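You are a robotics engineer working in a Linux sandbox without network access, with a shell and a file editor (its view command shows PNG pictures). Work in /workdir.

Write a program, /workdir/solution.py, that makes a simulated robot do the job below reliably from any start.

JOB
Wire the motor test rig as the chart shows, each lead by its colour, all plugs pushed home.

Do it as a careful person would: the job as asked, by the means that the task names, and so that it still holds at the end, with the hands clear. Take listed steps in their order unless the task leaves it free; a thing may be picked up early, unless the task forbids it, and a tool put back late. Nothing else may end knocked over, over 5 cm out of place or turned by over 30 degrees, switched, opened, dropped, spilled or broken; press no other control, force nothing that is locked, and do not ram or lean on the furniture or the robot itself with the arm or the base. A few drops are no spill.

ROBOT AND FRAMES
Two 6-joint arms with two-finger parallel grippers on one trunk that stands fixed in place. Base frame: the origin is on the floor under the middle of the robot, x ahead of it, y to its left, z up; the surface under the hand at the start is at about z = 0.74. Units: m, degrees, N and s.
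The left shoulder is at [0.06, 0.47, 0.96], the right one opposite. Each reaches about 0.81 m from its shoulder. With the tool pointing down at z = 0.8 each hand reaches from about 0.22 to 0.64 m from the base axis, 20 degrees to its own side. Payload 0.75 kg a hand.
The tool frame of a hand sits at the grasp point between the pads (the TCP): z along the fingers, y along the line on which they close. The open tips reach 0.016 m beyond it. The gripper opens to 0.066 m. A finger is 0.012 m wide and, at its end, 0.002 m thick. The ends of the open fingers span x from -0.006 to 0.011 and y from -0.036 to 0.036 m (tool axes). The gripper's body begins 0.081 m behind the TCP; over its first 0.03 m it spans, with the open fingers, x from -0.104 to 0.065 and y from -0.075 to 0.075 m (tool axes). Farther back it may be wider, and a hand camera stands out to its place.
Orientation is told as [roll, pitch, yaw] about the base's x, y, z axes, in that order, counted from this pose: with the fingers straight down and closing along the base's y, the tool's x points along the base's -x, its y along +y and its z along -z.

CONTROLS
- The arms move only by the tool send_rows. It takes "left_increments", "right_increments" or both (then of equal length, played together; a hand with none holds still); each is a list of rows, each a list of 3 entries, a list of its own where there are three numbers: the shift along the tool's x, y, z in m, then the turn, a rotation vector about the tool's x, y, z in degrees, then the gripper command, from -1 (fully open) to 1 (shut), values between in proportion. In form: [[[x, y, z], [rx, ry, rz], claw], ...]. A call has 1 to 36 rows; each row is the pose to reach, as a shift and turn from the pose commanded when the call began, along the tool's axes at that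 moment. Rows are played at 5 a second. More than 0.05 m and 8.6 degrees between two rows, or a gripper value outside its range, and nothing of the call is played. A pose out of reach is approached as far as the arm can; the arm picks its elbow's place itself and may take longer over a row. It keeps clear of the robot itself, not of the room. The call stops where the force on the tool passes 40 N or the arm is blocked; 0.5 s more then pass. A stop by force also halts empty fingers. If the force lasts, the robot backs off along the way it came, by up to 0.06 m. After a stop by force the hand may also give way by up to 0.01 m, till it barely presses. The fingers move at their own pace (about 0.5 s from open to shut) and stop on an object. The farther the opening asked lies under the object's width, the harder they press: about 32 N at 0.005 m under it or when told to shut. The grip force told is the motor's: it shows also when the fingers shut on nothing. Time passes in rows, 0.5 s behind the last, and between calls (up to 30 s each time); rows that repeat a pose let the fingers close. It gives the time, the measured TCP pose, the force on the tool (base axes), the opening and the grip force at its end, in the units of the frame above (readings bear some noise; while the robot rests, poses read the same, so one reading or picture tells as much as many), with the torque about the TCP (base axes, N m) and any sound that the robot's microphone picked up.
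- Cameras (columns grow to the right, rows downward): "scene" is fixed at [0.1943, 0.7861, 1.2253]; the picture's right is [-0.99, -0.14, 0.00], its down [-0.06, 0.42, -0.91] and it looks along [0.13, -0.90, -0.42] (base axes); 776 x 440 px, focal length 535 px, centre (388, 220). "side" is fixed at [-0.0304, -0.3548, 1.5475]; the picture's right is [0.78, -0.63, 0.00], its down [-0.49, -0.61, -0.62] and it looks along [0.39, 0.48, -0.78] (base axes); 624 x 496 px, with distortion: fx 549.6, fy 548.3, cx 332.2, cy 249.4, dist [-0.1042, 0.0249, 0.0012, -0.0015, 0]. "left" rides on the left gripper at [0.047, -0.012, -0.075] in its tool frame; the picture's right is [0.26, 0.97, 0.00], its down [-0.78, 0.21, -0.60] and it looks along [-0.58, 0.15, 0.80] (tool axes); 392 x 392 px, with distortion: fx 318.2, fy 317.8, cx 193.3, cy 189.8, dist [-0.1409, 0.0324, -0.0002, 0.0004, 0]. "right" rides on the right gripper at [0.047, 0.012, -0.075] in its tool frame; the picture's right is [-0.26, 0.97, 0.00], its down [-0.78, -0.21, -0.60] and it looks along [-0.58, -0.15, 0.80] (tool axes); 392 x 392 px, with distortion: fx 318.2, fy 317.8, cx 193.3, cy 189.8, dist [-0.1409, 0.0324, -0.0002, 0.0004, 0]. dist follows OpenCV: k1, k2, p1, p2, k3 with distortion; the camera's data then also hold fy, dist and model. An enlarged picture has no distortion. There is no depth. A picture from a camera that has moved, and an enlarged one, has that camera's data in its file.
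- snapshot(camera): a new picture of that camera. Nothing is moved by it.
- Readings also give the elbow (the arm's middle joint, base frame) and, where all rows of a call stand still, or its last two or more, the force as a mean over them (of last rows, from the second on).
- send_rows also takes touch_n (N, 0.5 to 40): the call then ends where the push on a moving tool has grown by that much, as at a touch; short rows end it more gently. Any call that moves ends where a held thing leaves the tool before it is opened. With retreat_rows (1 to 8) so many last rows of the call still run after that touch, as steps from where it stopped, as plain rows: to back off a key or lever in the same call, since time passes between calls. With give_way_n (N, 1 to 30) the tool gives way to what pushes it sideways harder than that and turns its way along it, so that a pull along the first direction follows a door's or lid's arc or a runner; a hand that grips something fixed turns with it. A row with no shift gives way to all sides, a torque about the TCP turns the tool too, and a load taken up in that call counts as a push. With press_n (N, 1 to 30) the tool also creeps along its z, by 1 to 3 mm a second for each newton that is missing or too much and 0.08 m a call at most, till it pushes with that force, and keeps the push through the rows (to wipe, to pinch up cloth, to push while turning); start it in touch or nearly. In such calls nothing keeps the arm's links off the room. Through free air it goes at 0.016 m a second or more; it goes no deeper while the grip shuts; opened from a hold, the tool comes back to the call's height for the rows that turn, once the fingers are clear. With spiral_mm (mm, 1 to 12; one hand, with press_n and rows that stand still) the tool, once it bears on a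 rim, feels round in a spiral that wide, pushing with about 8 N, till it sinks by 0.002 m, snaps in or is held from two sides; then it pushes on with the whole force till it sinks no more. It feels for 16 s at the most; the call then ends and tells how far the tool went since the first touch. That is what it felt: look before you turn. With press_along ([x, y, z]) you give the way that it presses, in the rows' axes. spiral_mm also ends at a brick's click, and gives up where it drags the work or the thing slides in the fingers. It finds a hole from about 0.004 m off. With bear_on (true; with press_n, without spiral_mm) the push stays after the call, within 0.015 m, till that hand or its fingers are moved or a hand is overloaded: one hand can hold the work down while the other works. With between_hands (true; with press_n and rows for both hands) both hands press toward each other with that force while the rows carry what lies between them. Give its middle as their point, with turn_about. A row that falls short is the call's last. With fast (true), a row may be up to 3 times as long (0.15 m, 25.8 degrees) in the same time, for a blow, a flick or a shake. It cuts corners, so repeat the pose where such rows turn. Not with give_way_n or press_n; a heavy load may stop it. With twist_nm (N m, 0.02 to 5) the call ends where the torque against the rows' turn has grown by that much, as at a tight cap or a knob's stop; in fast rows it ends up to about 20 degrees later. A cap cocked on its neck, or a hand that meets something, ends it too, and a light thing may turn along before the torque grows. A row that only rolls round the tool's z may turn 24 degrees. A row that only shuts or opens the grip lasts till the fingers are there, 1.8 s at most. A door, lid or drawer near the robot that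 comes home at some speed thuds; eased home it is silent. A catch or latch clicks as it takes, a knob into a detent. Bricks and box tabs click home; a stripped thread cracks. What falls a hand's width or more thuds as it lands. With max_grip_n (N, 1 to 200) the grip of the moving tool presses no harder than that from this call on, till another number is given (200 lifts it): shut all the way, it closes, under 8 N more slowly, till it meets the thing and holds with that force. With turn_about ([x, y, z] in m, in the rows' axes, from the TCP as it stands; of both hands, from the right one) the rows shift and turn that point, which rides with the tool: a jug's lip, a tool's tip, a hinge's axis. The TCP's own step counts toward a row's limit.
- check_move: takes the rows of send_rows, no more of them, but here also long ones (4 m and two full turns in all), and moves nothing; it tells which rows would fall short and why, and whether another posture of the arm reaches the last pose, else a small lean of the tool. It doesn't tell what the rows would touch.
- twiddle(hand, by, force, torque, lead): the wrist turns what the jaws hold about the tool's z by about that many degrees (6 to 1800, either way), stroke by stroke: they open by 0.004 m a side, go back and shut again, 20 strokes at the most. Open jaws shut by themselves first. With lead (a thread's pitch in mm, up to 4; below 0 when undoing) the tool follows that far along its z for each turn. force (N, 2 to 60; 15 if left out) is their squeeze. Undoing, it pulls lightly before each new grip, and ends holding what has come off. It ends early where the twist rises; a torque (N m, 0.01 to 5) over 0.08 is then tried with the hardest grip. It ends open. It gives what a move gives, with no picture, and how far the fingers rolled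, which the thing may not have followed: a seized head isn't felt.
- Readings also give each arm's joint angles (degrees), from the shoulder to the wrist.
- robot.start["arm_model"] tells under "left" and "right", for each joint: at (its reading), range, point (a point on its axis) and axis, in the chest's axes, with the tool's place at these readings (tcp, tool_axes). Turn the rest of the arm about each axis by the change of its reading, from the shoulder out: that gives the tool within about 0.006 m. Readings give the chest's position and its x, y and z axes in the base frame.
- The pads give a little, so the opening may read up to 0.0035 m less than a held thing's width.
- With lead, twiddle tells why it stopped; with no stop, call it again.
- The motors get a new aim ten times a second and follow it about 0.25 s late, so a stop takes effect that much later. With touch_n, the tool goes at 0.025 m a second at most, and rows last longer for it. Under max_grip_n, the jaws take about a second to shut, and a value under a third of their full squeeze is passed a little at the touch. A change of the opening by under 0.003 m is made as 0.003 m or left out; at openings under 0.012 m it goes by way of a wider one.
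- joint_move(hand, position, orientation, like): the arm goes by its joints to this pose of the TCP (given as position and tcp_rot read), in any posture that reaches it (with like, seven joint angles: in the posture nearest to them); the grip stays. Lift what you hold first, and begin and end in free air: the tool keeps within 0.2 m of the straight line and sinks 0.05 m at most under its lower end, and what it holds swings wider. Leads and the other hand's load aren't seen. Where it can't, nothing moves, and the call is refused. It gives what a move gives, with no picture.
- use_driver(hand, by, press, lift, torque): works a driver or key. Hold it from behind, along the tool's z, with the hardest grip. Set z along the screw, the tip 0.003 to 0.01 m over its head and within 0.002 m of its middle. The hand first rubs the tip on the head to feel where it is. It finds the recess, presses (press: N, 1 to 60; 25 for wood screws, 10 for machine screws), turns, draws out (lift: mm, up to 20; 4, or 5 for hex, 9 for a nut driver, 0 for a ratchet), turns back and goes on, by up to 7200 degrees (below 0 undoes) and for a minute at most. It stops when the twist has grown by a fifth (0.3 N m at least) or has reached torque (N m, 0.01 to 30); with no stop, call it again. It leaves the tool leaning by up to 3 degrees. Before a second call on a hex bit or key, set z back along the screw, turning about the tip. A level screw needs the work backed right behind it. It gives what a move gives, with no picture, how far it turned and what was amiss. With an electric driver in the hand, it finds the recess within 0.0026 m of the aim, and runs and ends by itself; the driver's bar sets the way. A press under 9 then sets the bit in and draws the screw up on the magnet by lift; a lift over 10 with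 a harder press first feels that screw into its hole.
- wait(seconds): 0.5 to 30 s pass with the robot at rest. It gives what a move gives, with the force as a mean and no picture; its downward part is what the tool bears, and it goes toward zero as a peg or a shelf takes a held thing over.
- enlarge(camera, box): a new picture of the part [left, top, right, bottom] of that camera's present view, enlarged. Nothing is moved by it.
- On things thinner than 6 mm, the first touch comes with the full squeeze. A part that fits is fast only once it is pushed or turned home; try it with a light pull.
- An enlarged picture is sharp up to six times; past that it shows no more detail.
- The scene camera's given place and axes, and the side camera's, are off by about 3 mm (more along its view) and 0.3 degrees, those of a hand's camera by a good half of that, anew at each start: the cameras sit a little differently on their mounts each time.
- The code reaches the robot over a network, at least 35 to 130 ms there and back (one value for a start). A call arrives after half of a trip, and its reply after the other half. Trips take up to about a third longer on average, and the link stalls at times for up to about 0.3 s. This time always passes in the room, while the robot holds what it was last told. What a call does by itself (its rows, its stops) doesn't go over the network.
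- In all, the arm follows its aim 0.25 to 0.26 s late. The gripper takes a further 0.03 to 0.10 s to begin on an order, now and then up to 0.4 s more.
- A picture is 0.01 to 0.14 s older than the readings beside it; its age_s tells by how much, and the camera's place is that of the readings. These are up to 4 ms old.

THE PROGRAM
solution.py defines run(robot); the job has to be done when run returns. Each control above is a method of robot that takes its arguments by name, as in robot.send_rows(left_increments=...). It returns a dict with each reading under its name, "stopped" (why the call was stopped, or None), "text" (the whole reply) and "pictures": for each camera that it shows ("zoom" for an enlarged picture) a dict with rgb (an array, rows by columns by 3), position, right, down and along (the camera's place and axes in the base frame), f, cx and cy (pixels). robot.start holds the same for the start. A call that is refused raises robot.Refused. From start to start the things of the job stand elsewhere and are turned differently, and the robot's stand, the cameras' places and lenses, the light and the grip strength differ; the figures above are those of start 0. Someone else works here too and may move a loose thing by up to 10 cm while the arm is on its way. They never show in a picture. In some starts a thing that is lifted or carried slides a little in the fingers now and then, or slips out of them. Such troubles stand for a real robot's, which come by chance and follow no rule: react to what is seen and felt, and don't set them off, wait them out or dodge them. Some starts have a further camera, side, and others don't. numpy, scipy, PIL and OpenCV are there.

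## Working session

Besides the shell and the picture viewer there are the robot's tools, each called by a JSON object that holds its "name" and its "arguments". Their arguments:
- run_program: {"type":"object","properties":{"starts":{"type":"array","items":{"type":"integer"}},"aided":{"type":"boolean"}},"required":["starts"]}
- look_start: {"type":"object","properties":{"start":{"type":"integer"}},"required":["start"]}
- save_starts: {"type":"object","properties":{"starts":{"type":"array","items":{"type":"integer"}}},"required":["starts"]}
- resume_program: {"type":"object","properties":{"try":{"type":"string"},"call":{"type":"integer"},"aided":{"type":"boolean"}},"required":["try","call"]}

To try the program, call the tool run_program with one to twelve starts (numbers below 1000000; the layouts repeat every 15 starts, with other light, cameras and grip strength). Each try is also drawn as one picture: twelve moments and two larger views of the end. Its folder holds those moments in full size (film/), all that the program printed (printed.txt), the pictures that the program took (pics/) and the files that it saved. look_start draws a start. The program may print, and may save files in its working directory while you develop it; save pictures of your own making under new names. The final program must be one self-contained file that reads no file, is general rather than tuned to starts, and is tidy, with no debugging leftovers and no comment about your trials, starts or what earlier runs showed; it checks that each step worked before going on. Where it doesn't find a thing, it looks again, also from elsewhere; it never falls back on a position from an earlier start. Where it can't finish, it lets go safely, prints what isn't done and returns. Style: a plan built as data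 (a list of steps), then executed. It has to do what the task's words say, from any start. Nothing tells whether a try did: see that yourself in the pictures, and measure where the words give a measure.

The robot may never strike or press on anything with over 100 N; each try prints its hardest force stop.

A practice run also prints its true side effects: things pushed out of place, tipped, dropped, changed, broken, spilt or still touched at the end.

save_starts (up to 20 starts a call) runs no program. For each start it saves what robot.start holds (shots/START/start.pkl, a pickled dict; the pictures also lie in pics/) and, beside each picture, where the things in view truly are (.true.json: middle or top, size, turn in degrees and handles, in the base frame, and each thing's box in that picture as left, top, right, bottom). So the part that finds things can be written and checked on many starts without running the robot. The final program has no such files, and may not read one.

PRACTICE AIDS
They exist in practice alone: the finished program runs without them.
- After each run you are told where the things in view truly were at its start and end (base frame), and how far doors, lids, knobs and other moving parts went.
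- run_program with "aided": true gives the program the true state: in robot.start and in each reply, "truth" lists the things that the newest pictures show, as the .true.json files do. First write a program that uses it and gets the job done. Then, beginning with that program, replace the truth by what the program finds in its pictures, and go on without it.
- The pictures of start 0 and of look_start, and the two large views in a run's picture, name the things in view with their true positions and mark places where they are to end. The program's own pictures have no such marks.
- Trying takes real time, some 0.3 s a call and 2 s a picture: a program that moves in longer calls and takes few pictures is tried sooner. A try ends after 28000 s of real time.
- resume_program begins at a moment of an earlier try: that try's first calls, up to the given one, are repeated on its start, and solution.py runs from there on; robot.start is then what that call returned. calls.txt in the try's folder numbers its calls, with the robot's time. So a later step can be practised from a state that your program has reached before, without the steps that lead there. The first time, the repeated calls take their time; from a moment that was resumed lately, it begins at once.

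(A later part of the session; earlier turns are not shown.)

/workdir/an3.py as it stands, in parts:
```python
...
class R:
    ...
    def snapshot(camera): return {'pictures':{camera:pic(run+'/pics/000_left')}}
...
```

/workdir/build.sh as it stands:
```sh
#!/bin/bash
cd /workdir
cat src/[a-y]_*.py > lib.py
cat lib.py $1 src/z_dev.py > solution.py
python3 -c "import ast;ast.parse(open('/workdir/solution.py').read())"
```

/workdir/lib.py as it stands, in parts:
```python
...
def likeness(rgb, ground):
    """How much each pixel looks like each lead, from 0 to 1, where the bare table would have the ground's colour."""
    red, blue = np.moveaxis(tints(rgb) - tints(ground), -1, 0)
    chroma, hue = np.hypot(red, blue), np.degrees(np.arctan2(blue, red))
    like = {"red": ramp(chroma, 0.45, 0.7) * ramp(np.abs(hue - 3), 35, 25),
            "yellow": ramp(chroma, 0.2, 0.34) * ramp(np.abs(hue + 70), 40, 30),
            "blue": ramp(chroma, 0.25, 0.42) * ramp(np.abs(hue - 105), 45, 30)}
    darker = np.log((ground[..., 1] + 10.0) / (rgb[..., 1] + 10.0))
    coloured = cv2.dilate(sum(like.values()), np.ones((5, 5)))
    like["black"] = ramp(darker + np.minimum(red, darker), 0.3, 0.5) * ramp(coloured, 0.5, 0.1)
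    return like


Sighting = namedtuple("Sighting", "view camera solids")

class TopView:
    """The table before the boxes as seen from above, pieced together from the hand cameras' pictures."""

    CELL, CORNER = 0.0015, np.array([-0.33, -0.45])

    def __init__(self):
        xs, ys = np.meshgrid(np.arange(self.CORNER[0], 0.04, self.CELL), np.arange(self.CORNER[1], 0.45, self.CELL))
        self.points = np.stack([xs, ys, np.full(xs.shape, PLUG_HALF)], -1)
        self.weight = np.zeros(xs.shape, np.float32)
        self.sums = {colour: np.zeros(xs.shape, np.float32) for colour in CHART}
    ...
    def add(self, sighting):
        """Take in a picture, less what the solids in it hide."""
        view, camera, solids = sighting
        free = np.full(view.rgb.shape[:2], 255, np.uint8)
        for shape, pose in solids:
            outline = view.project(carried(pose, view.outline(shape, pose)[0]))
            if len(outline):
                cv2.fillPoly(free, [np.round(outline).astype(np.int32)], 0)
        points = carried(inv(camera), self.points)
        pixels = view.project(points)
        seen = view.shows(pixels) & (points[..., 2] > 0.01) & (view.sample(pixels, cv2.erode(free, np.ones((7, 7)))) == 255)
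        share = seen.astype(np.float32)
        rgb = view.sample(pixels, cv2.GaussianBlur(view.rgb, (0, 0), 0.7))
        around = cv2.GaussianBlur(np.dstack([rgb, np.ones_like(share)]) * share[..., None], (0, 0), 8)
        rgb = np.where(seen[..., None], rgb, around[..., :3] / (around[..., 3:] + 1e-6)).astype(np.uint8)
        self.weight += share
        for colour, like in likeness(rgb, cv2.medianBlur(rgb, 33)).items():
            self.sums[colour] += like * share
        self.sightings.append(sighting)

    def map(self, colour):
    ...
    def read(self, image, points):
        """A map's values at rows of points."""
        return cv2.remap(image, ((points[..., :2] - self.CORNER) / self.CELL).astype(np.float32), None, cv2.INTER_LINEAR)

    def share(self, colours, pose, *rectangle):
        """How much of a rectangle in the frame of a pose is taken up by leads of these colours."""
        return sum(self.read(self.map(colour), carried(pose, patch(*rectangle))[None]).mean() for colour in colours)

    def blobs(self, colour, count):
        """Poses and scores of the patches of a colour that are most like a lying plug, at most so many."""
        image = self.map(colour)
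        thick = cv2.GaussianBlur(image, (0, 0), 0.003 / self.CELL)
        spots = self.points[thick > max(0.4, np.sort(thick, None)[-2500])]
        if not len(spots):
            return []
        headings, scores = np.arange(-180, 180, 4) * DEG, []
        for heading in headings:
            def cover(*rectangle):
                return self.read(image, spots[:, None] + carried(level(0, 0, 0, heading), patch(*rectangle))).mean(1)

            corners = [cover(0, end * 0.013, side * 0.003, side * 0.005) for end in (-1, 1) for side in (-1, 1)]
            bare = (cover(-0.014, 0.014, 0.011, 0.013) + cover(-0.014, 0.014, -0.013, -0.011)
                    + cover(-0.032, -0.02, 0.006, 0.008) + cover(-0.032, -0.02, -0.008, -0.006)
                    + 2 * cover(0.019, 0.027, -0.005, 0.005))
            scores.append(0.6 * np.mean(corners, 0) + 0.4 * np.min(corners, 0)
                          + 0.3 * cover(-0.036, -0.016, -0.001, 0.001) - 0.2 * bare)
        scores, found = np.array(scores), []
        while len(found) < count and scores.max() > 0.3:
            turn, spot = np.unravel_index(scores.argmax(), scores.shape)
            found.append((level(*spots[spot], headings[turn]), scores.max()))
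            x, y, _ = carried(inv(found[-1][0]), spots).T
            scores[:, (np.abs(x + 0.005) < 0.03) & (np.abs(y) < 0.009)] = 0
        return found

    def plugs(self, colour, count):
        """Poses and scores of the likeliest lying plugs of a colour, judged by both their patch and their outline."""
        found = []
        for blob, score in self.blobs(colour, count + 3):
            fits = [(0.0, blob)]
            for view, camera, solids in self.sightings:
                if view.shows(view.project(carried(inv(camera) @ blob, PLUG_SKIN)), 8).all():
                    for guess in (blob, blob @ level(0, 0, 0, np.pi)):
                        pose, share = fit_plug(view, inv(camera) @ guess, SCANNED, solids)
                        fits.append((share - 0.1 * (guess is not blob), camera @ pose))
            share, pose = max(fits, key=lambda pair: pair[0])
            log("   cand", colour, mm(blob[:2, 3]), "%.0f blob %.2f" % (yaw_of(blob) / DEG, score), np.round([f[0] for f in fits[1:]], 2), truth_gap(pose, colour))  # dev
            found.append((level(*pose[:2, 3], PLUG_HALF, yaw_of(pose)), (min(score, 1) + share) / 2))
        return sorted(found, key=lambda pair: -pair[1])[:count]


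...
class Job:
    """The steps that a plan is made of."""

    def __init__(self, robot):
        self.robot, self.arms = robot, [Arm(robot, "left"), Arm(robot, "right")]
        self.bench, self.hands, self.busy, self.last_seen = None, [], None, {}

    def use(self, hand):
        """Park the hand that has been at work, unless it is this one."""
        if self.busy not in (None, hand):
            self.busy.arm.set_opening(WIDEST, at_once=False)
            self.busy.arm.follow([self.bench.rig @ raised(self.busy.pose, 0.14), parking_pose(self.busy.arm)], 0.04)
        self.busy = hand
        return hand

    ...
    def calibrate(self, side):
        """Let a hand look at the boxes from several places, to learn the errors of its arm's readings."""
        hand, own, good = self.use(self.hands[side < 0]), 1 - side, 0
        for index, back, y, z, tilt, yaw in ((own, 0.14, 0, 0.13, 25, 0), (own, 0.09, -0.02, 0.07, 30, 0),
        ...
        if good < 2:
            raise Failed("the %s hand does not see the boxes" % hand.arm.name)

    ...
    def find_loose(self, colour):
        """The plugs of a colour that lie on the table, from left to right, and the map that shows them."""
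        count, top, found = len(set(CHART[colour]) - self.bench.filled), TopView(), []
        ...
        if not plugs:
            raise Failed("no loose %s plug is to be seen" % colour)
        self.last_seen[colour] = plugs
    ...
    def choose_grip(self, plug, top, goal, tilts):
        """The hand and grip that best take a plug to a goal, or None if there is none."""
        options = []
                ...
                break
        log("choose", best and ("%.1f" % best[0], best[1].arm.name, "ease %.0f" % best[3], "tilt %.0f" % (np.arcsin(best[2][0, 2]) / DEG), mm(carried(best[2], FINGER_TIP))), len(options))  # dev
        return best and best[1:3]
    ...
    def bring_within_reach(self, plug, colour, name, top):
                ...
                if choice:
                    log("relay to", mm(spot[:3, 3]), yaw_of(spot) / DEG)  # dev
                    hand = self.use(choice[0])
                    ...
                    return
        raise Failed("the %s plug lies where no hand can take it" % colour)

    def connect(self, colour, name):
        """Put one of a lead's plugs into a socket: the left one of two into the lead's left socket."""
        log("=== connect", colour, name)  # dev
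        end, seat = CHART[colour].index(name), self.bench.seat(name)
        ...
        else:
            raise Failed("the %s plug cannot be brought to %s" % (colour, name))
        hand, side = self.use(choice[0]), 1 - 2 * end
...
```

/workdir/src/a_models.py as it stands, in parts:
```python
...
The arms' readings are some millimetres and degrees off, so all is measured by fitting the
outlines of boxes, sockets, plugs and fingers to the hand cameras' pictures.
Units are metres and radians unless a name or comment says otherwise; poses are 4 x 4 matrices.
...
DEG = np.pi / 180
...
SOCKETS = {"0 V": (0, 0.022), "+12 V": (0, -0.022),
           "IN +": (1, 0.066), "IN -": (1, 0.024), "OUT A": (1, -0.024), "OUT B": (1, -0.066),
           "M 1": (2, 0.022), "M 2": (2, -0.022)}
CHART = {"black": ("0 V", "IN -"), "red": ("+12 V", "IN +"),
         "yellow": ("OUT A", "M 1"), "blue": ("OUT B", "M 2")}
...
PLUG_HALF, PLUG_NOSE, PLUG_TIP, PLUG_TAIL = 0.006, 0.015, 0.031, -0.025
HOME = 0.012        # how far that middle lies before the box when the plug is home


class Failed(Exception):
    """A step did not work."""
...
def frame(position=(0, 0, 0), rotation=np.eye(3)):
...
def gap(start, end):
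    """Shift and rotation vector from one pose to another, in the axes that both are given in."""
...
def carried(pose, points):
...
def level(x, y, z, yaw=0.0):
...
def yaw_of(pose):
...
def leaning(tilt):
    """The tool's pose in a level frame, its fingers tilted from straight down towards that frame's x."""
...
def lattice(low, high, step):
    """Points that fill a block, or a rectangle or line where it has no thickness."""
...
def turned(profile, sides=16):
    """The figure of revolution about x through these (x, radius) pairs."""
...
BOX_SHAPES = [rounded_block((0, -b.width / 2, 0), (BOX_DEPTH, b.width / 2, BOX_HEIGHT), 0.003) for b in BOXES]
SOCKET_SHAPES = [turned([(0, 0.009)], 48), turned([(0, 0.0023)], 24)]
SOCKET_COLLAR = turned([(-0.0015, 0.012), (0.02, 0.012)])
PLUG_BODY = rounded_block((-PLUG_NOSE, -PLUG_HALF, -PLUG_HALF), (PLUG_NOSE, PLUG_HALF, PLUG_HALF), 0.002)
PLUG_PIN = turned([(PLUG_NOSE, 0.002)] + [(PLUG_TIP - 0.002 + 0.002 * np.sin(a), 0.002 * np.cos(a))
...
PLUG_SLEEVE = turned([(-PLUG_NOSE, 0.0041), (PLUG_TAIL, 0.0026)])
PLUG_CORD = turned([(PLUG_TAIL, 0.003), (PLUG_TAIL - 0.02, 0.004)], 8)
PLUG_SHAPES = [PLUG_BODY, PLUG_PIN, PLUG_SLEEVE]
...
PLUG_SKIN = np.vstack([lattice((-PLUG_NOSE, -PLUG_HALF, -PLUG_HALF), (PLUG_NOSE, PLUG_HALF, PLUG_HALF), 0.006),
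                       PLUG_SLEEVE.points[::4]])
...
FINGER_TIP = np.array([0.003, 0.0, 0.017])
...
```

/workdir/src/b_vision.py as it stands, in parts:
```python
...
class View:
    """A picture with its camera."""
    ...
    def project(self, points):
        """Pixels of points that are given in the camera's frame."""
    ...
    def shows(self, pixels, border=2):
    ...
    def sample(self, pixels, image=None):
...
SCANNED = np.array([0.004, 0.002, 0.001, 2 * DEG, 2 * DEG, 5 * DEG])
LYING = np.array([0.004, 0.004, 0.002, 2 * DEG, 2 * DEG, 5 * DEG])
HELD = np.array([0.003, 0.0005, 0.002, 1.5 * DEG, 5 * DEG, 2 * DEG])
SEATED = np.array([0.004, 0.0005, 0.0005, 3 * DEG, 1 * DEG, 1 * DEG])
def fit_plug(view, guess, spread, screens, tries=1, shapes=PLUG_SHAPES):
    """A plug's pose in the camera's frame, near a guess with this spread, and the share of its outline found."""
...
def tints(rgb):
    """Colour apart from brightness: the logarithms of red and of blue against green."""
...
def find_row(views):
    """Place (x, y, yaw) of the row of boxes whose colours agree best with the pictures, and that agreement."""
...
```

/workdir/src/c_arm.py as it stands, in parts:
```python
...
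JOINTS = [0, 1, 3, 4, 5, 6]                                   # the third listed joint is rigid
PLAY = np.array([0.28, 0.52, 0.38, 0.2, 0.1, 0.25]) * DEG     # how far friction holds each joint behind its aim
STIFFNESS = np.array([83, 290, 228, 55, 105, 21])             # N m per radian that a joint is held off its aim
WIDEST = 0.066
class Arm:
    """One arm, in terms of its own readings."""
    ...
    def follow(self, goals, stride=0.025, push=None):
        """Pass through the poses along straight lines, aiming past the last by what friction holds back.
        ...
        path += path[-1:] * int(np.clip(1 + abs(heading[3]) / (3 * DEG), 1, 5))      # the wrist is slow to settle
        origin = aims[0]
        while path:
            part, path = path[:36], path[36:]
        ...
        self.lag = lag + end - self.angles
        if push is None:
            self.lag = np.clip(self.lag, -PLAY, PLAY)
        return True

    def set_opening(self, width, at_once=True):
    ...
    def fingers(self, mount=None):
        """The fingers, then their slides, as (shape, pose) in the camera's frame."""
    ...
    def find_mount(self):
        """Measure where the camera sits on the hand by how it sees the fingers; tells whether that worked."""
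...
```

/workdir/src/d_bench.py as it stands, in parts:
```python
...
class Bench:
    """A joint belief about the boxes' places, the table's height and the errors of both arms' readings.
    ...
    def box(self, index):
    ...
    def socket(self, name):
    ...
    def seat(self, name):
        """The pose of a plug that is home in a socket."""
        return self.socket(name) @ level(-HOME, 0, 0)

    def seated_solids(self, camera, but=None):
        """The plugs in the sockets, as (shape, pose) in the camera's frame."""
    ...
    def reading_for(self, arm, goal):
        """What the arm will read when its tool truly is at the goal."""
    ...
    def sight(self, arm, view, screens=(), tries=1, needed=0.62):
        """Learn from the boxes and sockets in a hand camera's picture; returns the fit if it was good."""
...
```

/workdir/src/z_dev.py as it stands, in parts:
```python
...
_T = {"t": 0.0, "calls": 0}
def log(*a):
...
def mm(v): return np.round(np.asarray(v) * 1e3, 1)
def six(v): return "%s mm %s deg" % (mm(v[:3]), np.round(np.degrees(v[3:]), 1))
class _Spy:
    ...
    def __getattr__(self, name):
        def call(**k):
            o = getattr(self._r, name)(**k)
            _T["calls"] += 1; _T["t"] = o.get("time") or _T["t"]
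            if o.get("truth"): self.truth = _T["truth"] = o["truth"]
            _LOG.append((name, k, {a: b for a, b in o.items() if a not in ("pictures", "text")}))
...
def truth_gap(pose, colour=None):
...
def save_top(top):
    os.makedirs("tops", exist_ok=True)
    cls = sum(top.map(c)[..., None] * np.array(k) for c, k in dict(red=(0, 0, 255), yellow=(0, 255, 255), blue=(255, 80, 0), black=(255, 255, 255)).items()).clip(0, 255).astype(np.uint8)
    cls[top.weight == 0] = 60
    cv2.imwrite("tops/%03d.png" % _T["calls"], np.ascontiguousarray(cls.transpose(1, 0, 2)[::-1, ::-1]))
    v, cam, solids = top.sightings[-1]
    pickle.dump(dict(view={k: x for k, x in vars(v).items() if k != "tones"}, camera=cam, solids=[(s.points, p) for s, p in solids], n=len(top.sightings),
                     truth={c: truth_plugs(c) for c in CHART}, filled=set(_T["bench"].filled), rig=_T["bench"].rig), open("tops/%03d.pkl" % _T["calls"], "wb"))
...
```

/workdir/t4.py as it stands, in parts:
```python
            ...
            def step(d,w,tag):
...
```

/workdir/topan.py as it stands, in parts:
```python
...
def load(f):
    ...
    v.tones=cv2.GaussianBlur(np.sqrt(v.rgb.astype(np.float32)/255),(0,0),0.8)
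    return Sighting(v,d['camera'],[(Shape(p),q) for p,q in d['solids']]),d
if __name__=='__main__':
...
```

View /workdir/v/a.png

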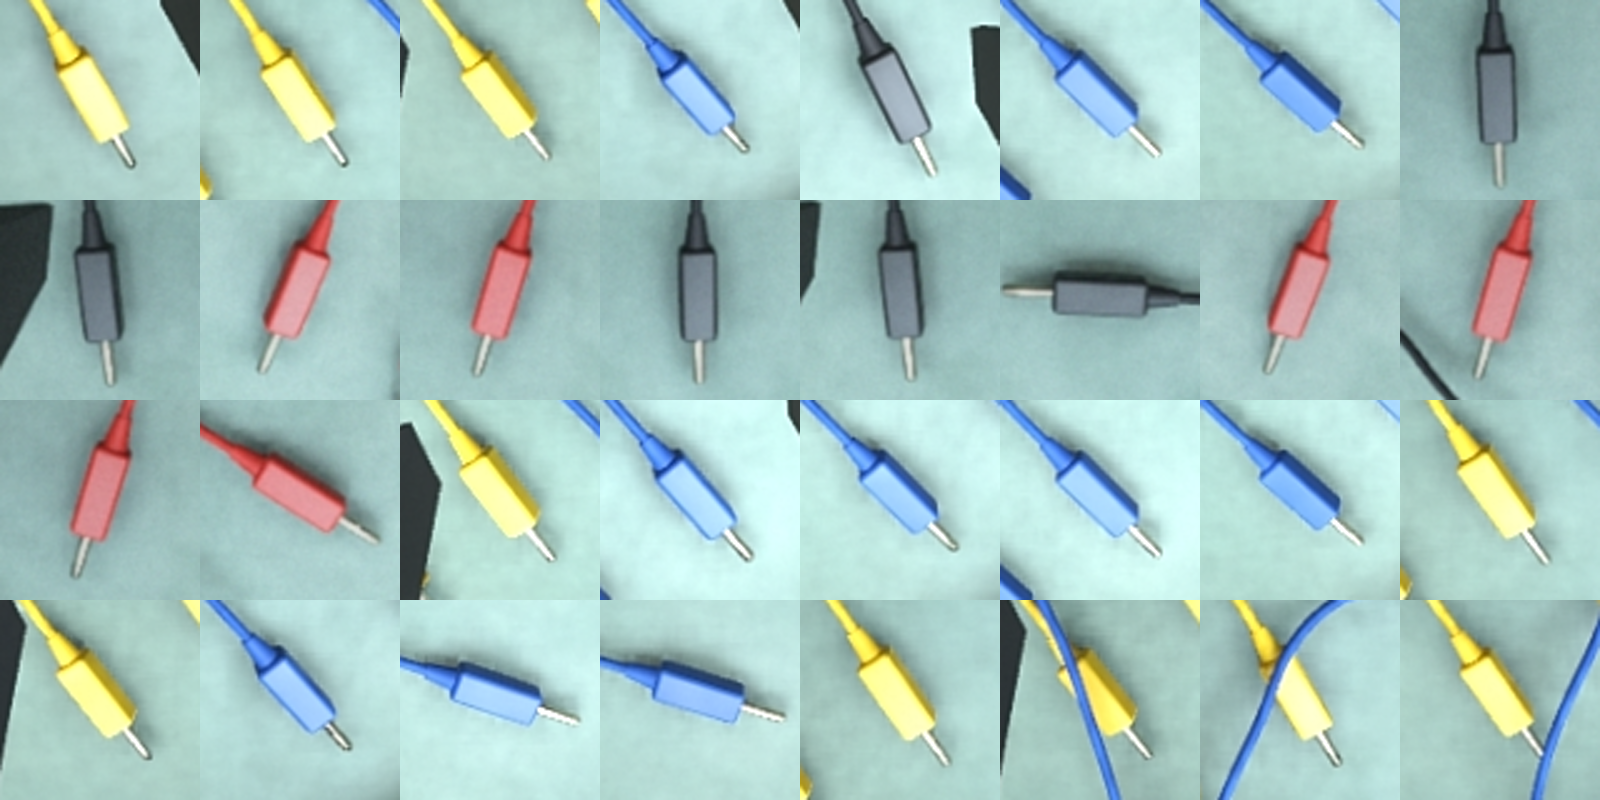

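```bash
cd /workdir && python3 - <<'EOF'
def sub(p,a,b,n=1):
    s=open(p).read(); assert a in s,(p,a); open(p,'w').write(s.replace(a,b,n))
sub('src/a_models.py','''HOME = 0.012        # how far that middle lies before the box when the plug is home
''','')
sub('src/d_bench.py','level(-HOME, 0, 0)','level(-PLUG_NOSE, 0, 0)')
sub('src/a_models.py','SOCKET_COLLAR = turned([(-0.0015, 0.012), (0.02, 0.012)])\n','')
sub('src/c_arm.py','[0.28, 0.52, 0.38, 0.2, 0.1, 0.25]','[0.28, 0.58, 0.38, 0.2, 0.1, 0.25]')
sub('src/c_arm.py','''        origin = aims[0]
''','''        origin, before = aims[0], self.angles
''')
sub('src/c_arm.py','''        if push is None:
            self.lag = np.clip(self.lag, -PLAY, PLAY)
''','''        if push is None:
            slid = 0.7 * firmness * (np.abs(self.angles - before) > 0.3 * DEG)
            self.lag = slid * lag + (1 - slid) * np.clip(self.lag, -PLAY, PLAY)
''')
EOF
cat > src/e_topview.py <<'EOF'


# ---------------------------------------------------------------- the leads on the table

Sighting = namedtuple("Sighting", "view camera solids")
Layer = namedtuple("Layer", "sighting seen like")


def ramp(value, low, high):
    return np.clip((value - low) / (high - low), 0, 1)


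def patch(x0, x1, y0, y1):
    return lattice((x0, y0, 0), (x1, y1, 0), 0.002)


def disc(size):
    return cv2.getStructuringElement(cv2.MORPH_ELLIPSE, (size, size))


def likeness(rgb, ground):
    """How much each pixel looks like each lead, from 0 to 1, where the bare table would have the ground's colour."""
    red, blue = np.moveaxis(tints(rgb) - tints(ground), -1, 0)
    chroma, hue = np.hypot(red, blue), np.degrees(np.arctan2(blue, red))
    like = {"red": ramp(chroma, 0.3, 0.5) * ramp(np.abs(hue - 3), 30, 20),
            "yellow": ramp(chroma, 0.18, 0.32) * ramp(np.abs(hue + 70), 40, 30),
            "blue": ramp(chroma, 0.15, 0.3) * ramp(np.abs(hue - 105), 35, 22)}
    darker = np.log((ground[..., 1] + 10.0) / (rgb[..., 1] + 10.0))
    coloured = cv2.dilate(sum(like.values()), np.ones((5, 5)))
    like["black"] = ramp(darker + np.minimum(red, darker), 0.27, 0.47) * ramp(coloured, 0.7, 0.3)
    return like


class TopView:
    """The table before the boxes as seen from above, pieced together from the hand cameras' pictures."""

    CELL, CORNER = 0.0015, np.array([-0.33, -0.45])

    def __init__(self):
        xs, ys = np.meshgrid(np.arange(self.CORNER[0], 0.04, self.CELL), np.arange(self.CORNER[1], 0.45, self.CELL))
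        self.points = np.stack([xs, ys, np.full(xs.shape, PLUG_HALF)], -1)
        self.layers, self.maps = [], {}

    def add(self, sighting):
        """Take in a picture, less what the solids in it hide."""
        view, camera, solids = sighting
        free = np.full(view.rgb.shape[:2], 255, np.uint8)
        for shape, pose in solids:
            outline = view.project(carried(pose, view.outline(shape, pose)[0]))
            if len(outline):
                cv2.fillPoly(free, [np.round(outline).astype(np.int32)], 0)
        points = carried(inv(camera), self.points)
        pixels = view.project(points)
        seen = view.shows(pixels) & (points[..., 2] > 0.01) & (view.sample(pixels, cv2.erode(free, disc(9))) == 255)
        share = seen.astype(np.float32)
        rgb = view.sample(pixels, cv2.GaussianBlur(view.rgb, (0, 0), 0.7))
        around = cv2.GaussianBlur(np.dstack([rgb, np.ones_like(share)]) * share[..., None], (0, 0), 8)
        rgb = np.where(seen[..., None], rgb, around[..., :3] / (around[..., 3:] + 1e-6)).astype(np.uint8)
        likes = likeness(rgb, cv2.medianBlur(rgb, 33))
        # Closing fills in the tops of plugs where glare has washed their colour out.
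        self.layers.append(Layer(sighting, share, {colour: cv2.morphologyEx(like * share, cv2.MORPH_CLOSE, disc(7))
                                                   for colour, like in likes.items()}))
        weight = np.maximum(sum(layer.seen for layer in self.layers), 1)
        self.maps = {colour: sum(layer.like[colour] for layer in self.layers) / weight for colour in CHART}

    def read(self, image, points):
        """A map's values at rows of points."""
        return cv2.remap(image, ((points[..., :2] - self.CORNER) / self.CELL).astype(np.float32), None, cv2.INTER_LINEAR)

    def share(self, colours, pose, *rectangle):
        """How much of a rectangle in the frame of a pose is taken up by leads of these colours."""
        return sum(self.read(self.maps[colour], carried(pose, patch(*rectangle))[None]).mean() for colour in colours)

    def risk(self, but, points):
        """For each row of points in space, how likely a lead other than the given one runs through any of them.

        A lead can only be where every picture that shows the place has its colour.
        """
        least = {colour: np.full(points.shape[:2], 2.0) for colour in CHART if colour != but}
        for layer in self.layers:
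            eye = layer.sighting.camera[:3, 3]
            below = eye + (points - eye) * (eye[2] - PLUG_HALF) / (eye[2] - points[..., 2:])
            seen = self.read(layer.seen, below) > 0.9
            for colour, values in least.items():
                values[seen] = np.minimum(values, self.read(cv2.dilate(layer.like[colour], disc(5)), below))[seen]
        worst = np.max(list(least.values()), 0)
        return np.sort(np.where(worst > 1, 0.3, worst), 1)[:, -4:].mean(1)

    def blobs(self, colour, count):
        """Poses and scores of the patches of a colour that are most like a lying plug, at most so many."""
        image = self.maps[colour]
        thick = cv2.GaussianBlur(image, (0, 0), 0.003 / self.CELL)
        spots = self.points[thick > max(0.4, np.sort(thick, None)[-3000])]
        if not len(spots):
            return []
        headings, scores = np.arange(-180, 180, 4) * DEG, []
        for heading in headings:
            def cover(*rectangle):
                return self.read(image, spots[:, None] + carried(level(0, 0, 0, heading), patch(*rectangle))).mean(1)

            corners = [cover(0, end * 0.013, side * 0.003, side * 0.005) for end in (-1, 1) for side in (-1, 1)]
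            bare = (cover(-0.014, 0.014, 0.011, 0.013) + cover(-0.014, 0.014, -0.013, -0.011)
                    + cover(-0.032, -0.02, 0.006, 0.008) + cover(-0.032, -0.02, -0.008, -0.006)
                    + 2 * cover(0.019, 0.027, -0.005, 0.005))
            scores.append(0.6 * np.mean(corners, 0) + 0.4 * np.min(corners, 0)
                          + 0.3 * cover(-0.036, -0.016, -0.001, 0.001) - 0.2 * bare)
        scores, found = np.array(scores), []
        while len(found) < count and scores.max() > 0.35:
            turn, spot = np.unravel_index(scores.argmax(), scores.shape)
            found.append((level(*spots[spot], headings[turn]), scores.max()))
            x, y, _ = carried(inv(found[-1][0]), spots).T
            scores[:, (np.abs(x + 0.005) < 0.03) & (np.abs(y) < 0.009)] = 0
        return found

    def plugs(self, colour, count):
        """Poses and scores of the likeliest lying plugs of a colour, judged by both their patch and their outline."""
        found = []
        for blob, score in self.blobs(colour, count + 3):
            fits = [(0.0, blob)]
            for (view, camera, solids), seen, _ in self.layers:
                if self.read(seen, carried(blob, PLUG_SKIN)[None]).mean() > 0.7:
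                    for guess, handicap in ((blob, 0), (blob @ level(0, 0, 0, np.pi), 0.15)):
                        pose, share = fit_plug(view, inv(camera) @ guess, SCANNED, solids)
                        fits.append((share - handicap, camera @ pose))
            share, pose = max(fits, key=lambda pair: pair[0])
            log("   cand", colour, mm(blob[:2, 3]), "%.0f blob %.2f" % (yaw_of(blob) / DEG, score), np.round([f[0] for f in fits[1:]], 2), truth_gap(pose, colour))  # dev
            found.append((level(*pose[:2, 3], PLUG_HALF, yaw_of(pose)), (min(score, 1.1) + share) / 2))
        return sorted(found, key=lambda pair: -pair[1])[:count]
EOF
cat > src/f_hand.py <<'EOF'


# ---------------------------------------------------------------- handling plugs

OPENING, HOVER, CARRY_HEIGHT = 0.024, 0.06, 0.06
SKIM = 0.004        # how much higher than for a grip the fingers slide along, to pass over cords on the table
BEHIND = -0.07      # the foremost x at which a lifted plug clears those in the sockets

# How to take a plug, all in its frame: the tool's pose, where the fingers come down if cords
# hang over the plug, and where it is drawn to before it is lifted.
Way = namedtuple("Way", "grip landing leaving", defaults=[(0, 0), (0, 0)])


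def grip_pose(tilt, along=-0.003):
    """The tool's pose in the frame of a plug that it holds, with the fingertips just clear of the table."""
    return level(along, 0, 0.002 - PLUG_HALF + 0.005 * abs(np.sin(tilt))) @ leaning(tilt) @ frame(-FINGER_TIP)


def drawn_back(tool, distance):
    return tool @ level(0, 0, -distance)


def raised(pose, height):
    """The pose, lifted to this height if it is lower."""
    return level(0, 0, max(0, height - pose[2, 3])) @ pose


def levelled(pose):
    return level(*pose[:3, 3], yaw_of(pose))


class Hand:
    """An arm that moves in the rig's frame. While it holds a plug, held is that plug's pose in the tool's frame."""

    def __init__(self, arm, bench):
        self.arm, self.bench = arm, bench
        self.held, self.lifted_from, self.sighted = None, None, False

    @property
    def pose(self):
        return self.bench.tool(self.arm)

    def ease(self, *goals):
        return min(self.arm.ease(self.bench.rig @ goal) for goal in goals)

    def go(self, *goals, stride=0.025, within=0.008):
        """Move the tool through the poses, and on to the last until it is there."""
        for _ in range(3):
            ran = self.arm.follow([self.bench.reading_for(self.arm, goal) for goal in goals], stride)
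            if self.held is not None and self.arm.width < 0.006:
                self.held = None
                raise Failed("the plug slipped out of the fingers")
            if not ran:
                raise Failed("the %s arm was stopped" % self.arm.name)
            miss, goals = gap(self.pose, goals[-1]), goals[-1:]
            log("   go", self.arm.name, mm(goals[-1][:3, 3]), "miss", six(miss), np.round(self.arm.angles / DEG), self.arm.force)  # dev
            if norm(miss[:3]) < within and norm(miss[3:]) < 2 * DEG:
                return
            if self.held is not None and norm(miss[:3]) > 0.012 and norm(self.arm.force) > 7:
                raise Failed("the lead is caught")
        if norm(miss[:3]) > 0.01 or norm(miss[3:]) > 5 * DEG:
            raise Failed("the %s arm does not get there" % self.arm.name)

    def travel(self, goal):
        """Move the empty hand over the leads to a pose."""
        self.go(raised(self.pose, 0.09), raised(goal, 0.09), goal, stride=0.035)

    def move_plug(self, *poses, **options):
        self.go(*[pose @ inv(self.held) for pose in poses], **options)

    def look(self, around=None, size=200, but=None, **options):
        """Take a picture, enlarged about a point if one is given, and learn from the boxes in it."""
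        arm, bench = self.arm, self.bench
        view = arm.look(None if around is None else carried(inv(self.pose @ arm.mount), around), size)
        screens = bench.seated_solids(bench.tool(arm, view) @ arm.mount)
        if self.held is not None:
            screens += [(shape, inv(arm.mount) @ self.held) for shape in (*PLUG_SHAPES, PLUG_CORD)]
        self.sighted = bench.sight(arm, view, screens, **options) is not None
        camera = bench.tool(arm, view) @ arm.mount
        boxes = [(shape, inv(camera) @ bench.box(index)) for index, shape in enumerate(BOX_SHAPES)]
        return Sighting(view, camera, arm.fingers() + bench.seated_solids(camera, but) + boxes)

    def locate(self, plug, colour):
        """Look closely at a lying plug; returns its pose."""
        top = TopView()
        top.add(self.look())
        view, camera, solids = self.look(plug[:3, 3])
        pose, share = fit_plug(view, inv(camera) @ plug, LYING, solids, tries=4)
        tint = top.share([colour], camera @ pose, -0.024, 0.012, -0.004, 0.004)
        log("  lying %.2f tint %.2f" % (share, tint), six(gap(plug, camera @ pose)), "z", mm((camera @ pose)[2, 3]), truth_gap(camera @ pose, colour))  # dev
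        if share < 0.5 or tint < 0.2:
            raise Failed("the %s plug is not where it was seen" % colour)
        return levelled(camera @ pose)

    def close_on(self, grip):
        self.arm.set_opening(0)
        log("  width", self.arm.width)  # dev
        if not 0.009 < self.arm.width < 0.0128:
            raise Failed("the fingers closed on %s" % ("nothing" if self.arm.width < 0.01 else "more than the plug"))
        self.held = inv(grip)

    def take(self, plug, way, colour):
        """Pick a plug up from the table."""
        x, y = way.landing
        landing = level(x, y, SKIM if x or y else 0) @ way.grip
        self.arm.set_opening(OPENING, at_once=False)
        self.travel(drawn_back(plug @ landing, HOVER))
        if not y:
            plug = self.locate(plug, colour)
        self.go(drawn_back(plug @ landing, 0.022), stride=0.008, within=0.003)
        if x or y:
            self.go(plug @ landing, plug @ level(max(x, -0.03), 0, SKIM) @ way.grip, stride=0.008)
            plug = self.locate(plug, colour)
            self.go(plug @ level(-0.012, 0, SKIM) @ way.grip, stride=0.008, within=0.003)
        plug = self.locate(plug, colour)
        self.go(plug @ way.grip, stride=0.008, within=0.003)
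        self.close_on(way.grip)
        plug = levelled(self.pose @ self.held)
        x, y = way.leaving
        out = plug @ level(x, y, 0)
        self.lifted_from = level(min(0, BEHIND - out[0, 3]), 0, 0) @ out
        self.move_plug(*[level(0, 0, SKIM) @ pose for pose in (plug, plug @ level(max(x, -0.03), 0, 0), out, self.lifted_from)],
                       raised(self.lifted_from, 0.035), stride=0.012)
        self.check_hold(self.look((self.pose @ self.held)[:3, 3]).view)

    def check_hold(self, view):
        """Measure how the plug sits in the fingers; tells whether that worked."""
        for scale, tries in ((0.5, 1), (1.5, 8)):
            pose, share = fit_plug(view, inv(self.arm.mount) @ self.held, HELD * scale, self.arm.fingers(), tries)
            if share > 0.8:
                break
        log("  held %.2f" % share, six(gap(np.eye(4), inv(self.held) @ self.arm.mount @ pose)), truth_gap(self.pose @ self.arm.mount @ pose))  # dev
        if share > 0.55:
            self.held = self.arm.mount @ pose
        return share > 0.55

    def carry(self, goal, via_y=None):
        """Bring the plug to a pose, first to the side and then ahead, so that its twin stays behind."""
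        start, yaw = levelled(self.pose @ self.held), yaw_of(goal)
        x, y = min(goal[0, 3], BEHIND), goal[1, 3] if via_y is None else via_y
        self.move_plug(raised(start, CARRY_HEIGHT), level(min(start[0, 3], x), y, CARRY_HEIGHT, yaw),
                       level(x, y, CARRY_HEIGHT, yaw), level(x, goal[1, 3], CARRY_HEIGHT, yaw), goal, stride=0.02)

    def before(self, name, distance):
        """The pose of a plug whose pin ends so far before a socket."""
        return self.bench.socket(name) @ level(-PLUG_TIP - distance, 0, 0)

    def tip_error(self, name):
        """Where the pin's tip is and how it is turned, in the frame of a socket."""
        return gap(np.eye(4), inv(self.bench.socket(name)) @ self.pose @ self.held @ level(PLUG_TIP, 0, 0))

    def line_up(self, name):
        """Bring the pin's tip just before the socket's hole, always from behind; tells whether it is in line."""
        for distance in (0.013, 0.004, None):
            self.look()
            sure = self.check_hold(self.look(carried(self.pose @ self.held, np.array([PLUG_NOSE, 0, 0]))).view)
            log("  tip", six(self.tip_error(name)), sure, self.sighted)  # dev
            tool = self.bench.seat(name) @ inv(self.held)
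            if self.bench.room(tool, self.arm.width) < 0.002 or self.ease(tool) < -5 * DEG:
                raise Failed("the plug sits badly in the fingers")
            if distance:
                self.move_plug(self.before(name, distance), stride=0.008)
        return norm(self.tip_error(name)[1:3]) < 0.0025

    def press(self, name, force):
        """Push the held plug straight along the socket's axis."""
        arm, bench = self.arm, self.bench
        goal = bench.reading_for(arm, self.before(name, -self.tip_error(name)[0] - 0.001 * (force > 1)) @ inv(self.held))
        push = (bench.rig @ bench.socket(name))[:3, 0] * force
        lever = goal[:3, :3] @ carried(self.held, np.array([PLUG_TIP, 0, 0]))
        ran = arm.follow([goal], 0.003, np.r_[push, np.cross(lever, push)])
        log("  press", force, six(self.tip_error(name)), arm.force, arm.width, arm.snapped)  # dev
        return ran

    def push_home(self, name):
        """Push ever harder till the plug snaps in or it is plain that it has missed the hole; tells if it snapped."""
        self.arm.snapped = False
        for force in (3, 6, 10, 14, 18, 22, 25, 28, 31):
            if not self.press(name, force) or self.arm.snapped or (force >= 10 and self.tip_error(name)[0] < 0.004):
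                break
        self.press(name, force / 2)
        self.press(name, 0.5)
        return self.arm.snapped

    def insert(self, name):
        """Put the held plug home; the hand starts a little way before the socket."""
        for _ in range(4):
            if self.line_up(name):
                self.move_plug(self.before(name, -0.002), stride=0.004)
                if self.push_home(name):
                    return
            self.move_plug(self.before(name, 0.026), stride=0.006)
        raise Failed("the plug does not go into %s" % name)

    def let_go(self):
        self.held = None
        self.arm.set_opening(OPENING)
        self.go(drawn_back(self.pose, HOVER), stride=0.015)

    def lay_down(self, spot):
        self.move_plug(raised(spot, 0.025), raised(spot, PLUG_HALF + 0.001), stride=0.01)
        self.let_go()

    def seated(self, name):
        """The pose in which a plug is seen in a socket, or None."""
        self.look()
        seat = self.bench.seat(name)
        view, camera, solids = self.look(seat[:3, 3], 160, but=name)
        pose, share = fit_plug(view, inv(camera) @ seat, SEATED, solids, 5, [PLUG_BODY, PLUG_SLEEVE])
        log("  seated %s %.2f" % (name, share), six(gap(np.eye(4), inv(seat) @ camera @ pose)), self.sighted, truth_gap(seat))  # dev
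        return camera @ pose if share > 0.5 else None

    def push_again(self, name, plug):
        """Take hold of a plug that sticks out of a socket below the hand, and push it home."""
        grip = grip_pose(30 * DEG)
        for distance in (0.02, 0.0):
            self.go(drawn_back(levelled(plug) @ grip, distance), stride=0.008, within=0.003)
        self.close_on(grip)
        self.push_home(name)
        self.let_go()
EOF
cat > src/g_job.py <<'EOF'


# ---------------------------------------------------------------- the job

STATIONS = (0.27, 0.15, 0.04, -0.04, -0.15, -0.27)      # the y from which the table is scanned
LEG = 0.125                                             # from the back of a plug to the middle of its lead
COLOUR_FOR = {name: colour for colour, names in CHART.items() for name in names}


def parking_pose(arm):
    return level(0.24, 0.38 * arm.side, 0.97) @ leaning(5 * DEG)


class Job:
    """The steps that a plan is made of."""

    def __init__(self, robot):
        self.robot, self.arms = robot, [Arm(robot, "left"), Arm(robot, "right")]
        self.bench, self.hands, self.busy, self.last_seen, self.home = None, [], None, {}, set()

    def use(self, hand):
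        """Park the hand that has been at work, unless it is this one."""
        if self.busy not in (None, hand):
            self.busy.arm.set_opening(WIDEST, at_once=False)
            self.busy.arm.follow([self.bench.rig @ raised(self.busy.pose, 0.14), parking_pose(self.busy.arm)], 0.04)
        self.busy = hand
        return hand

    def hand_for(self, *goals):
        return self.use(max(self.hands, key=lambda hand: min(hand.ease(*goals), 5 * DEG) + 1e-3 * (hand is self.busy)))

    def park(self):
        self.use(None)

    def find_rig(self):
        for arm in self.arms:
            arm.follow([parking_pose(arm)], 0.04)
            arm.find_mount()
        cameras = [name for name in ("scene", "side") if name in self.robot.start["pictures"]]
        row, agreement = find_row([View(self.robot.snapshot(camera=name)["pictures"][name]) for name in cameras])
        log("row", row, agreement)  # dev
        self.bench = Bench(self.arms, row)
        self.hands = [Hand(arm, self.bench) for arm in self.arms]
        _T["bench"] = self.bench  # dev

    def calibrate(self, side):
        """Let a hand look at the boxes from several places, to learn the errors of its arm's readings."""
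        hand, own, good = self.use(self.hands[side < 0]), 1 - side, 0
        for index, back, y, z, tilt, yaw in ((own, 0.14, 0, 0.13, 25, 0), (own, 0.09, -0.02, 0.07, 30, 0),
                                             (1, 0.15, 0.09, 0.12, 30, -10), (1, 0.11, 0.04, 0.07, 33, 0)):
            goal = self.bench.box(index) @ level(-back, y * side, z, yaw * side * DEG) @ leaning(tilt * DEG)
            while hand.ease(goal) < 0 and goal[1, 3] * side < 0.2 and index == 1:
                goal = level(0, 0.02 * side, 0) @ goal
            hand.go(goal, stride=0.035)
            hand.look(tries=12, needed=0.62 if good else 0.75)
            good += hand.sighted
        if good < 2:
            raise Failed("the %s hand does not see the boxes" % hand.arm.name)

    def scan(self, top, y, x=-0.17):
        goal = level(x, np.clip(y, -0.33, 0.33), 0.17) @ leaning(-10 * DEG)
        hand = self.hand_for(goal)
        hand.arm.set_opening(WIDEST, at_once=False)
        hand.travel(goal)
        top.add(hand.look())
        save_top(top)  # dev

    def survey(self):
        top = TopView()
        for y in STATIONS[::-1]:
            self.scan(top, y)
        self.last_seen = {colour: [pose for pose, score in top.plugs(colour, 2)] for colour in CHART}

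    def find_loose(self, colour):
        """The plugs of a colour that lie on the table, from left to right, and the map that shows them."""
        count, top, found = len(set(CHART[colour]) - self.bench.filled), TopView(), []
        near = np.mean([pose[1, 3] for pose in self.last_seen[colour] or map(self.bench.socket, CHART[colour])])
        for place in [(near,)] + [(y, x) for x in (-0.17, -0.24) for y in sorted(STATIONS, key=lambda y: abs(y - near))]:
            self.scan(top, *place)
            found = top.plugs(colour, count)
            if sum(score > 0.75 for _, score in found) == count:
                break
        plugs = sorted([pose for pose, score in found if score > 0.5], key=lambda pose: -pose[1, 3])
        if not plugs:
            raise Failed("no loose %s plug is to be seen" % colour)
        self.last_seen[colour] = plugs
        return plugs, top

    def choose_grip(self, plug, top, goal, tilts):
        """The hand and grip that best take a plug to a goal, or None if there is none."""
        options = []
        for tilt in tilts:
            for along in (-0.003, -0.008, 0.002):
                grip = grip_pose(tilt * DEG, along)
                room = min(self.bench.room(drawn_back(plug @ grip, back), OPENING) for back in (0, 0.02, 0.04, HOVER))
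                clutter = sum(top.share(CHART, plug, along - 0.006, along + 0.006, side * 0.01, side * 0.015)
                              for side in (-1, 1))
                if room > 0.001:
                    options.append((grip, 10 * clutter + 500 * abs(along + 0.003) + 0.3 * abs(tilt - 30)
                                    + max(0, 5 - room * 1000)))
        best, merit = None, -np.inf
        for grip, cost in sorted(options, key=lambda pair: pair[1]):
            for hand in self.hands if 10 - cost > merit else ():
                ease = hand.ease(plug @ grip, drawn_back(plug @ grip, HOVER), goal @ grip, goal @ level(-0.05, 0, 0) @ grip)
                if ease > -3 * DEG and min(ease / DEG, 10) - cost > merit:
                    best, merit = (hand, grip), min(ease / DEG, 10) - cost
        log("choose", best and ("%.1f" % merit, best[0].arm.name, "tilt %.0f" % (np.arcsin(best[1][0, 2]) / DEG), mm(carried(best[1], FINGER_TIP))), len(options))  # dev
        return best

    def choose_way(self, hand, plug, grip, colour, top):
        """Where to come down and where to lift the plug, so that no other lead gets between the fingers or onto it."""
        rise = np.arange(0.004, 0.037, 0.004)[:, None] * -grip[:3, 2] / -grip[2, 2]
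        shaft = (lattice((-0.009, -0.016, 0), (0.009, 0.016, 0), 0.003)[:, None] + carried(grip, FINGER_TIP) + rise).reshape(-1, 3)
        column = lattice((0.0, -0.008, 0.008), (PLUG_TIP + 0.003, 0.008, 0.032), 0.004)

        def risks(points, shifts):
            return top.risk(colour, carried(plug, points + np.c_[shifts, np.zeros(len(shifts))][:, None]))

        if max(risks(shaft, [(0, 0)])[0], risks(column, [(0, 0)])[0]) < 0.35:
            return Way(grip)
        for y, x in ((0.07, -0.19), (-0.05, -0.12)):
            self.scan(top, plug[1, 3] + y, x)
        shifts = np.array([(-x, y) for x in (0, 0.015, 0.03, 0.045, 0.06, 0.08) for y in (0, -0.015, 0.015, -0.03, 0.03)
                           if x > 0.02 or not y])
        costs = np.maximum(risks(shaft, shifts), 0.2) + np.abs(shifts) @ (2, 6)
        for x, y in shifts[costs.argsort()]:
            tool = plug @ level(x, y, 0) @ grip
            if not (x or y) or (hand.ease(tool) > -4 * DEG and self.bench.room(tool, OPENING) > 0.002):
                break
        exits = np.array([(x - extra, y) for extra in (0, 0.012, 0.024, 0.036, 0.05)])
        leaving = exits[(np.maximum(risks(column, exits), 0.2) - 3 * exits[:, 0]).argmin()]
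        log("way", x, y, leaving, "risks", risks(shaft, [(0, 0), (x, y)]), risks(column, exits))  # dev
        return Way(grip, (x, y), leaving)

    def pick_up(self, plug, colour, top, goal, tilts):
        """Take a plug so that it can be brought to the goal; returns the hand that has it, or None if none can."""
        choice = self.choose_grip(plug, top, goal, tilts)
        if choice is None:
            return None
        way = self.choose_way(choice[0], plug, choice[1], colour, top)
        self.use(choice[0]).take(plug, way, colour)
        return self.busy

    def bring_within_reach(self, plug, colour, name, top):
        """Lay a plug on a free spot from which it can be taken straight to its socket."""
        seat, grip = self.bench.seat(name), grip_pose(30 * DEG)
        spots = [level(x, y + shift, PLUG_HALF, yaw * DEG) for x in (-0.1, -0.13, -0.16) for shift in (0, -0.025, 0.025)
                 for y in (plug[1, 3], inv(self.bench.rig)[1, 3], seat[1, 3]) for yaw in (0, -45, 45)]
        for spot in sorted(spots, key=lambda spot: 3 * top.share(CHART.keys() - {colour}, spot, -0.03, 0.03, -0.02, 0.02)
                           + abs(yaw_of(spot)) / 4 + norm(gap(plug, spot)[:3])):
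            if max(hand.ease(spot @ grip, seat @ grip) for hand in self.hands) > 3 * DEG:
                hand = self.pick_up(plug, colour, top, spot, (30, 20, 10, 0, 40))
                if hand:
                    log("relay to", mm(spot[:3, 3]), yaw_of(spot) / DEG)  # dev
                    hand.carry(raised(spot, 0.04))
                    hand.lay_down(spot)
                    self.last_seen[colour] = [spot]
                    return
        raise Failed("the %s plug lies where no hand can take it" % colour)

    def connect(self, colour, name):
        """Put one of a lead's plugs into a socket: of two loose ones, that on the socket's side."""
        log("=== connect", colour, name)  # dev
        end, seat = CHART[colour].index(name), self.bench.seat(name)
        for _ in range(3):
            plugs, top = self.find_loose(colour)
            plug = plugs.pop(-end)
            hand = self.pick_up(plug, colour, top, seat, (30, 25, 35, 20, 40, 45))
            if hand:
                break
            self.bring_within_reach(plug, colour, name, top)
        else:
            raise Failed("the %s plug cannot be brought to %s" % (colour, name))
        side, via_y = 1 - 2 * end, None
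        if plugs and plug[0, 3] < -0.08:
            via_y = side * max(side * seat[1, 3], side * plugs[0][1, 3] + 0.12)
            if hand.ease(level(BEHIND, via_y, CARRY_HEIGHT) @ inv(hand.held)) < 0:
                via_y = None
        hand.carry(hand.before(name, 0.026), via_y)
        hand.insert(name)
        self.bench.filled.add(name)
        if plugs:
            self.last_seen[colour] = [level(0, np.clip(plugs[0][1, 3], seat[1, 3] - 0.18, seat[1, 3] + 0.18), 0)]
        hand.let_go()

    def inspect(self, name):
        """Look whether a socket's plug is there and home, and push it again if it sticks out."""
        self.home.discard(name)
        for tilt in (30, 20, 40):
            goal = drawn_back(self.bench.seat(name) @ grip_pose(tilt * DEG), HOVER)
            hand = self.hand_for(goal)
            hand.arm.set_opening(OPENING, at_once=False)
            hand.travel(goal)
            plug = hand.seated(name)
            if plug is not None:
                break
        else:
            self.bench.filled.discard(name)
            return
        if (inv(self.bench.seat(name)) @ plug)[0, 3] < -0.0025:
            hand.push_again(name, plug)
            raise Failed("the plug in %s is not home" % name)
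        self.home.add(name)

    def recover(self):
        """Lay down what the working hand holds, and draw the hand back."""
        hand = self.busy
        if hand is None:
            return
        try:
            if hand.held is not None:
                hand.move_plug(level(-0.02, 0, 0) @ hand.pose @ hand.held, stride=0.008)
                hand.carry(raised(hand.lifted_from, 0.04))
                hand.lay_down(hand.lifted_from)
        except Failed:
            pass
        try:
            if hand.held is not None or hand.pose[2, 3] < 0.07:
                hand.let_go()
        except Failed:
            pass

    def wiring_order(self):
        """The sockets in an order in which finished leads cover the fewest loose plugs."""
        ys = {name: self.bench.socket(name)[1, 3] for name in SOCKETS}

        def cover(colour, plug):
            left, right = (ys[name] for name in CHART[colour])
            vertex = (-0.05 - np.sqrt(LEG ** 2 - ((left - right) / 2) ** 2), (left + right) / 2)
            corners = np.array([(0, left), (-0.05, left), vertex, (-0.05, right), (0, right)], np.float32)
            inside = cv2.pointPolygonTest(corners, tuple(plug[:2, 3]), True)
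            return ramp(abs(inside), 0.035, 0.01) + 0.3 * (inside > 0)

        def strain(colour, end):
            plugs = sorted(pose[1, 3] for pose in self.last_seen[colour])
            spread = (1 - 2 * end) * (ys[CHART[colour][end]] - plugs[-end]) if plugs else 0
            return max(3 * (0.13 - spread), spread - 0.13)

        order = min(permutations(CHART), key=lambda order: sum(
            cover(first, plug) for first, later in combinations(order, 2) for plug in self.last_seen[later]))
        return [CHART[colour][end] for colour in order for end in sorted((0, 1), key=lambda end: strain(colour, end))]


def execute(job, plan):
    """Run the steps in turn, each up to three times; tells whether all worked."""
    worked = True
    for step, *arguments in plan:
        for _ in range(3):
            try:
                step(job, *arguments)
                break
            except Failed as trouble:
                log("FAILED", step.__name__, arguments, trouble)  # dev
                job.recover()
        else:
            worked = False
    return worked


def run(robot):
    job = Job(robot)
    execute(job, [(Job.find_rig,), (Job.calibrate, 1), (Job.calibrate, -1), (Job.survey,)])
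    order = job.wiring_order()
    log("plan", order)  # dev
    for _ in range(3):
        plan = [(Job.connect, COLOUR_FOR[name], name) for name in order if name not in job.bench.filled]
        execute(job, plan + [(Job.inspect, name) for name in list(SOCKETS)[::-1]])
        if job.home == set(SOCKETS):
            break
    execute(job, [(Job.park,)])
    for name in SOCKETS:
        if name not in job.home:
            print("Not done: no %s plug is home in %s." % (COLOUR_FOR[name], name))
EOF
python3 - <<'EOF'
p='/workdir/src/z_dev.py'; s=open(p).read()
s=s.replace("top.map(c)[..., None]","top.maps[c][..., None]").replace("cls[top.weight == 0] = 60","cls[sum(l.seen for l in top.layers) == 0] = 60").replace("top.sightings[-1]","top.layers[-1].sighting").replace("len(top.sightings)","len(top.layers)")
s=s.replace('''            _T["calls"] += 1; _T["t"] = o.get("time") or _T["t"]
''','''            _T["calls"] += 1; _T["t"] = o.get("time") or _T["t"]
''')
open(p,'w').write(s)
EOF
./build.sh /dev/null; python3 -c "import solution"; tail -5 runs/013_start0/calls.txt | cut -c1-150; sed -n 30,48p runs/013_start0/calls.txt | cut -c1-100; ls runs/013_start0/pics | grep png | sed -n 18,30p
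```

```text
341 508.7 s send_rows
342 509.7 s send_rows
343 511.3 s send_rows
344 512.5 s send_rows
345 513.5 s send_rows
30 39.6 s send_rows
31 42.7 s send_rows
32 42.8 s snapshot
33 44.9 s send_rows
34 45.0 s snapshot
35 47.2 s send_rows
36 47.2 s snapshot
37 54.9 s send_rows
38 54.9 s snapshot
39 58.8 s send_rows
40 58.8 s snapshot
41 59.0 s enlarge
42 61.2 s send_rows
43 61.3 s snapshot
44 61.4 s enlarge
45 63.0 s send_rows
46 64.4 s send_rows
47 66.0 s send_rows
48 66.0 s enlarge
031_right.png
033_right.png
037_left.png
040_left.png
042_left.png
045_left.png
047_left.png
048_zoom.png
051_left.png
052_zoom.png
056_zoom.png
059_left.png
060_zoom.png
```

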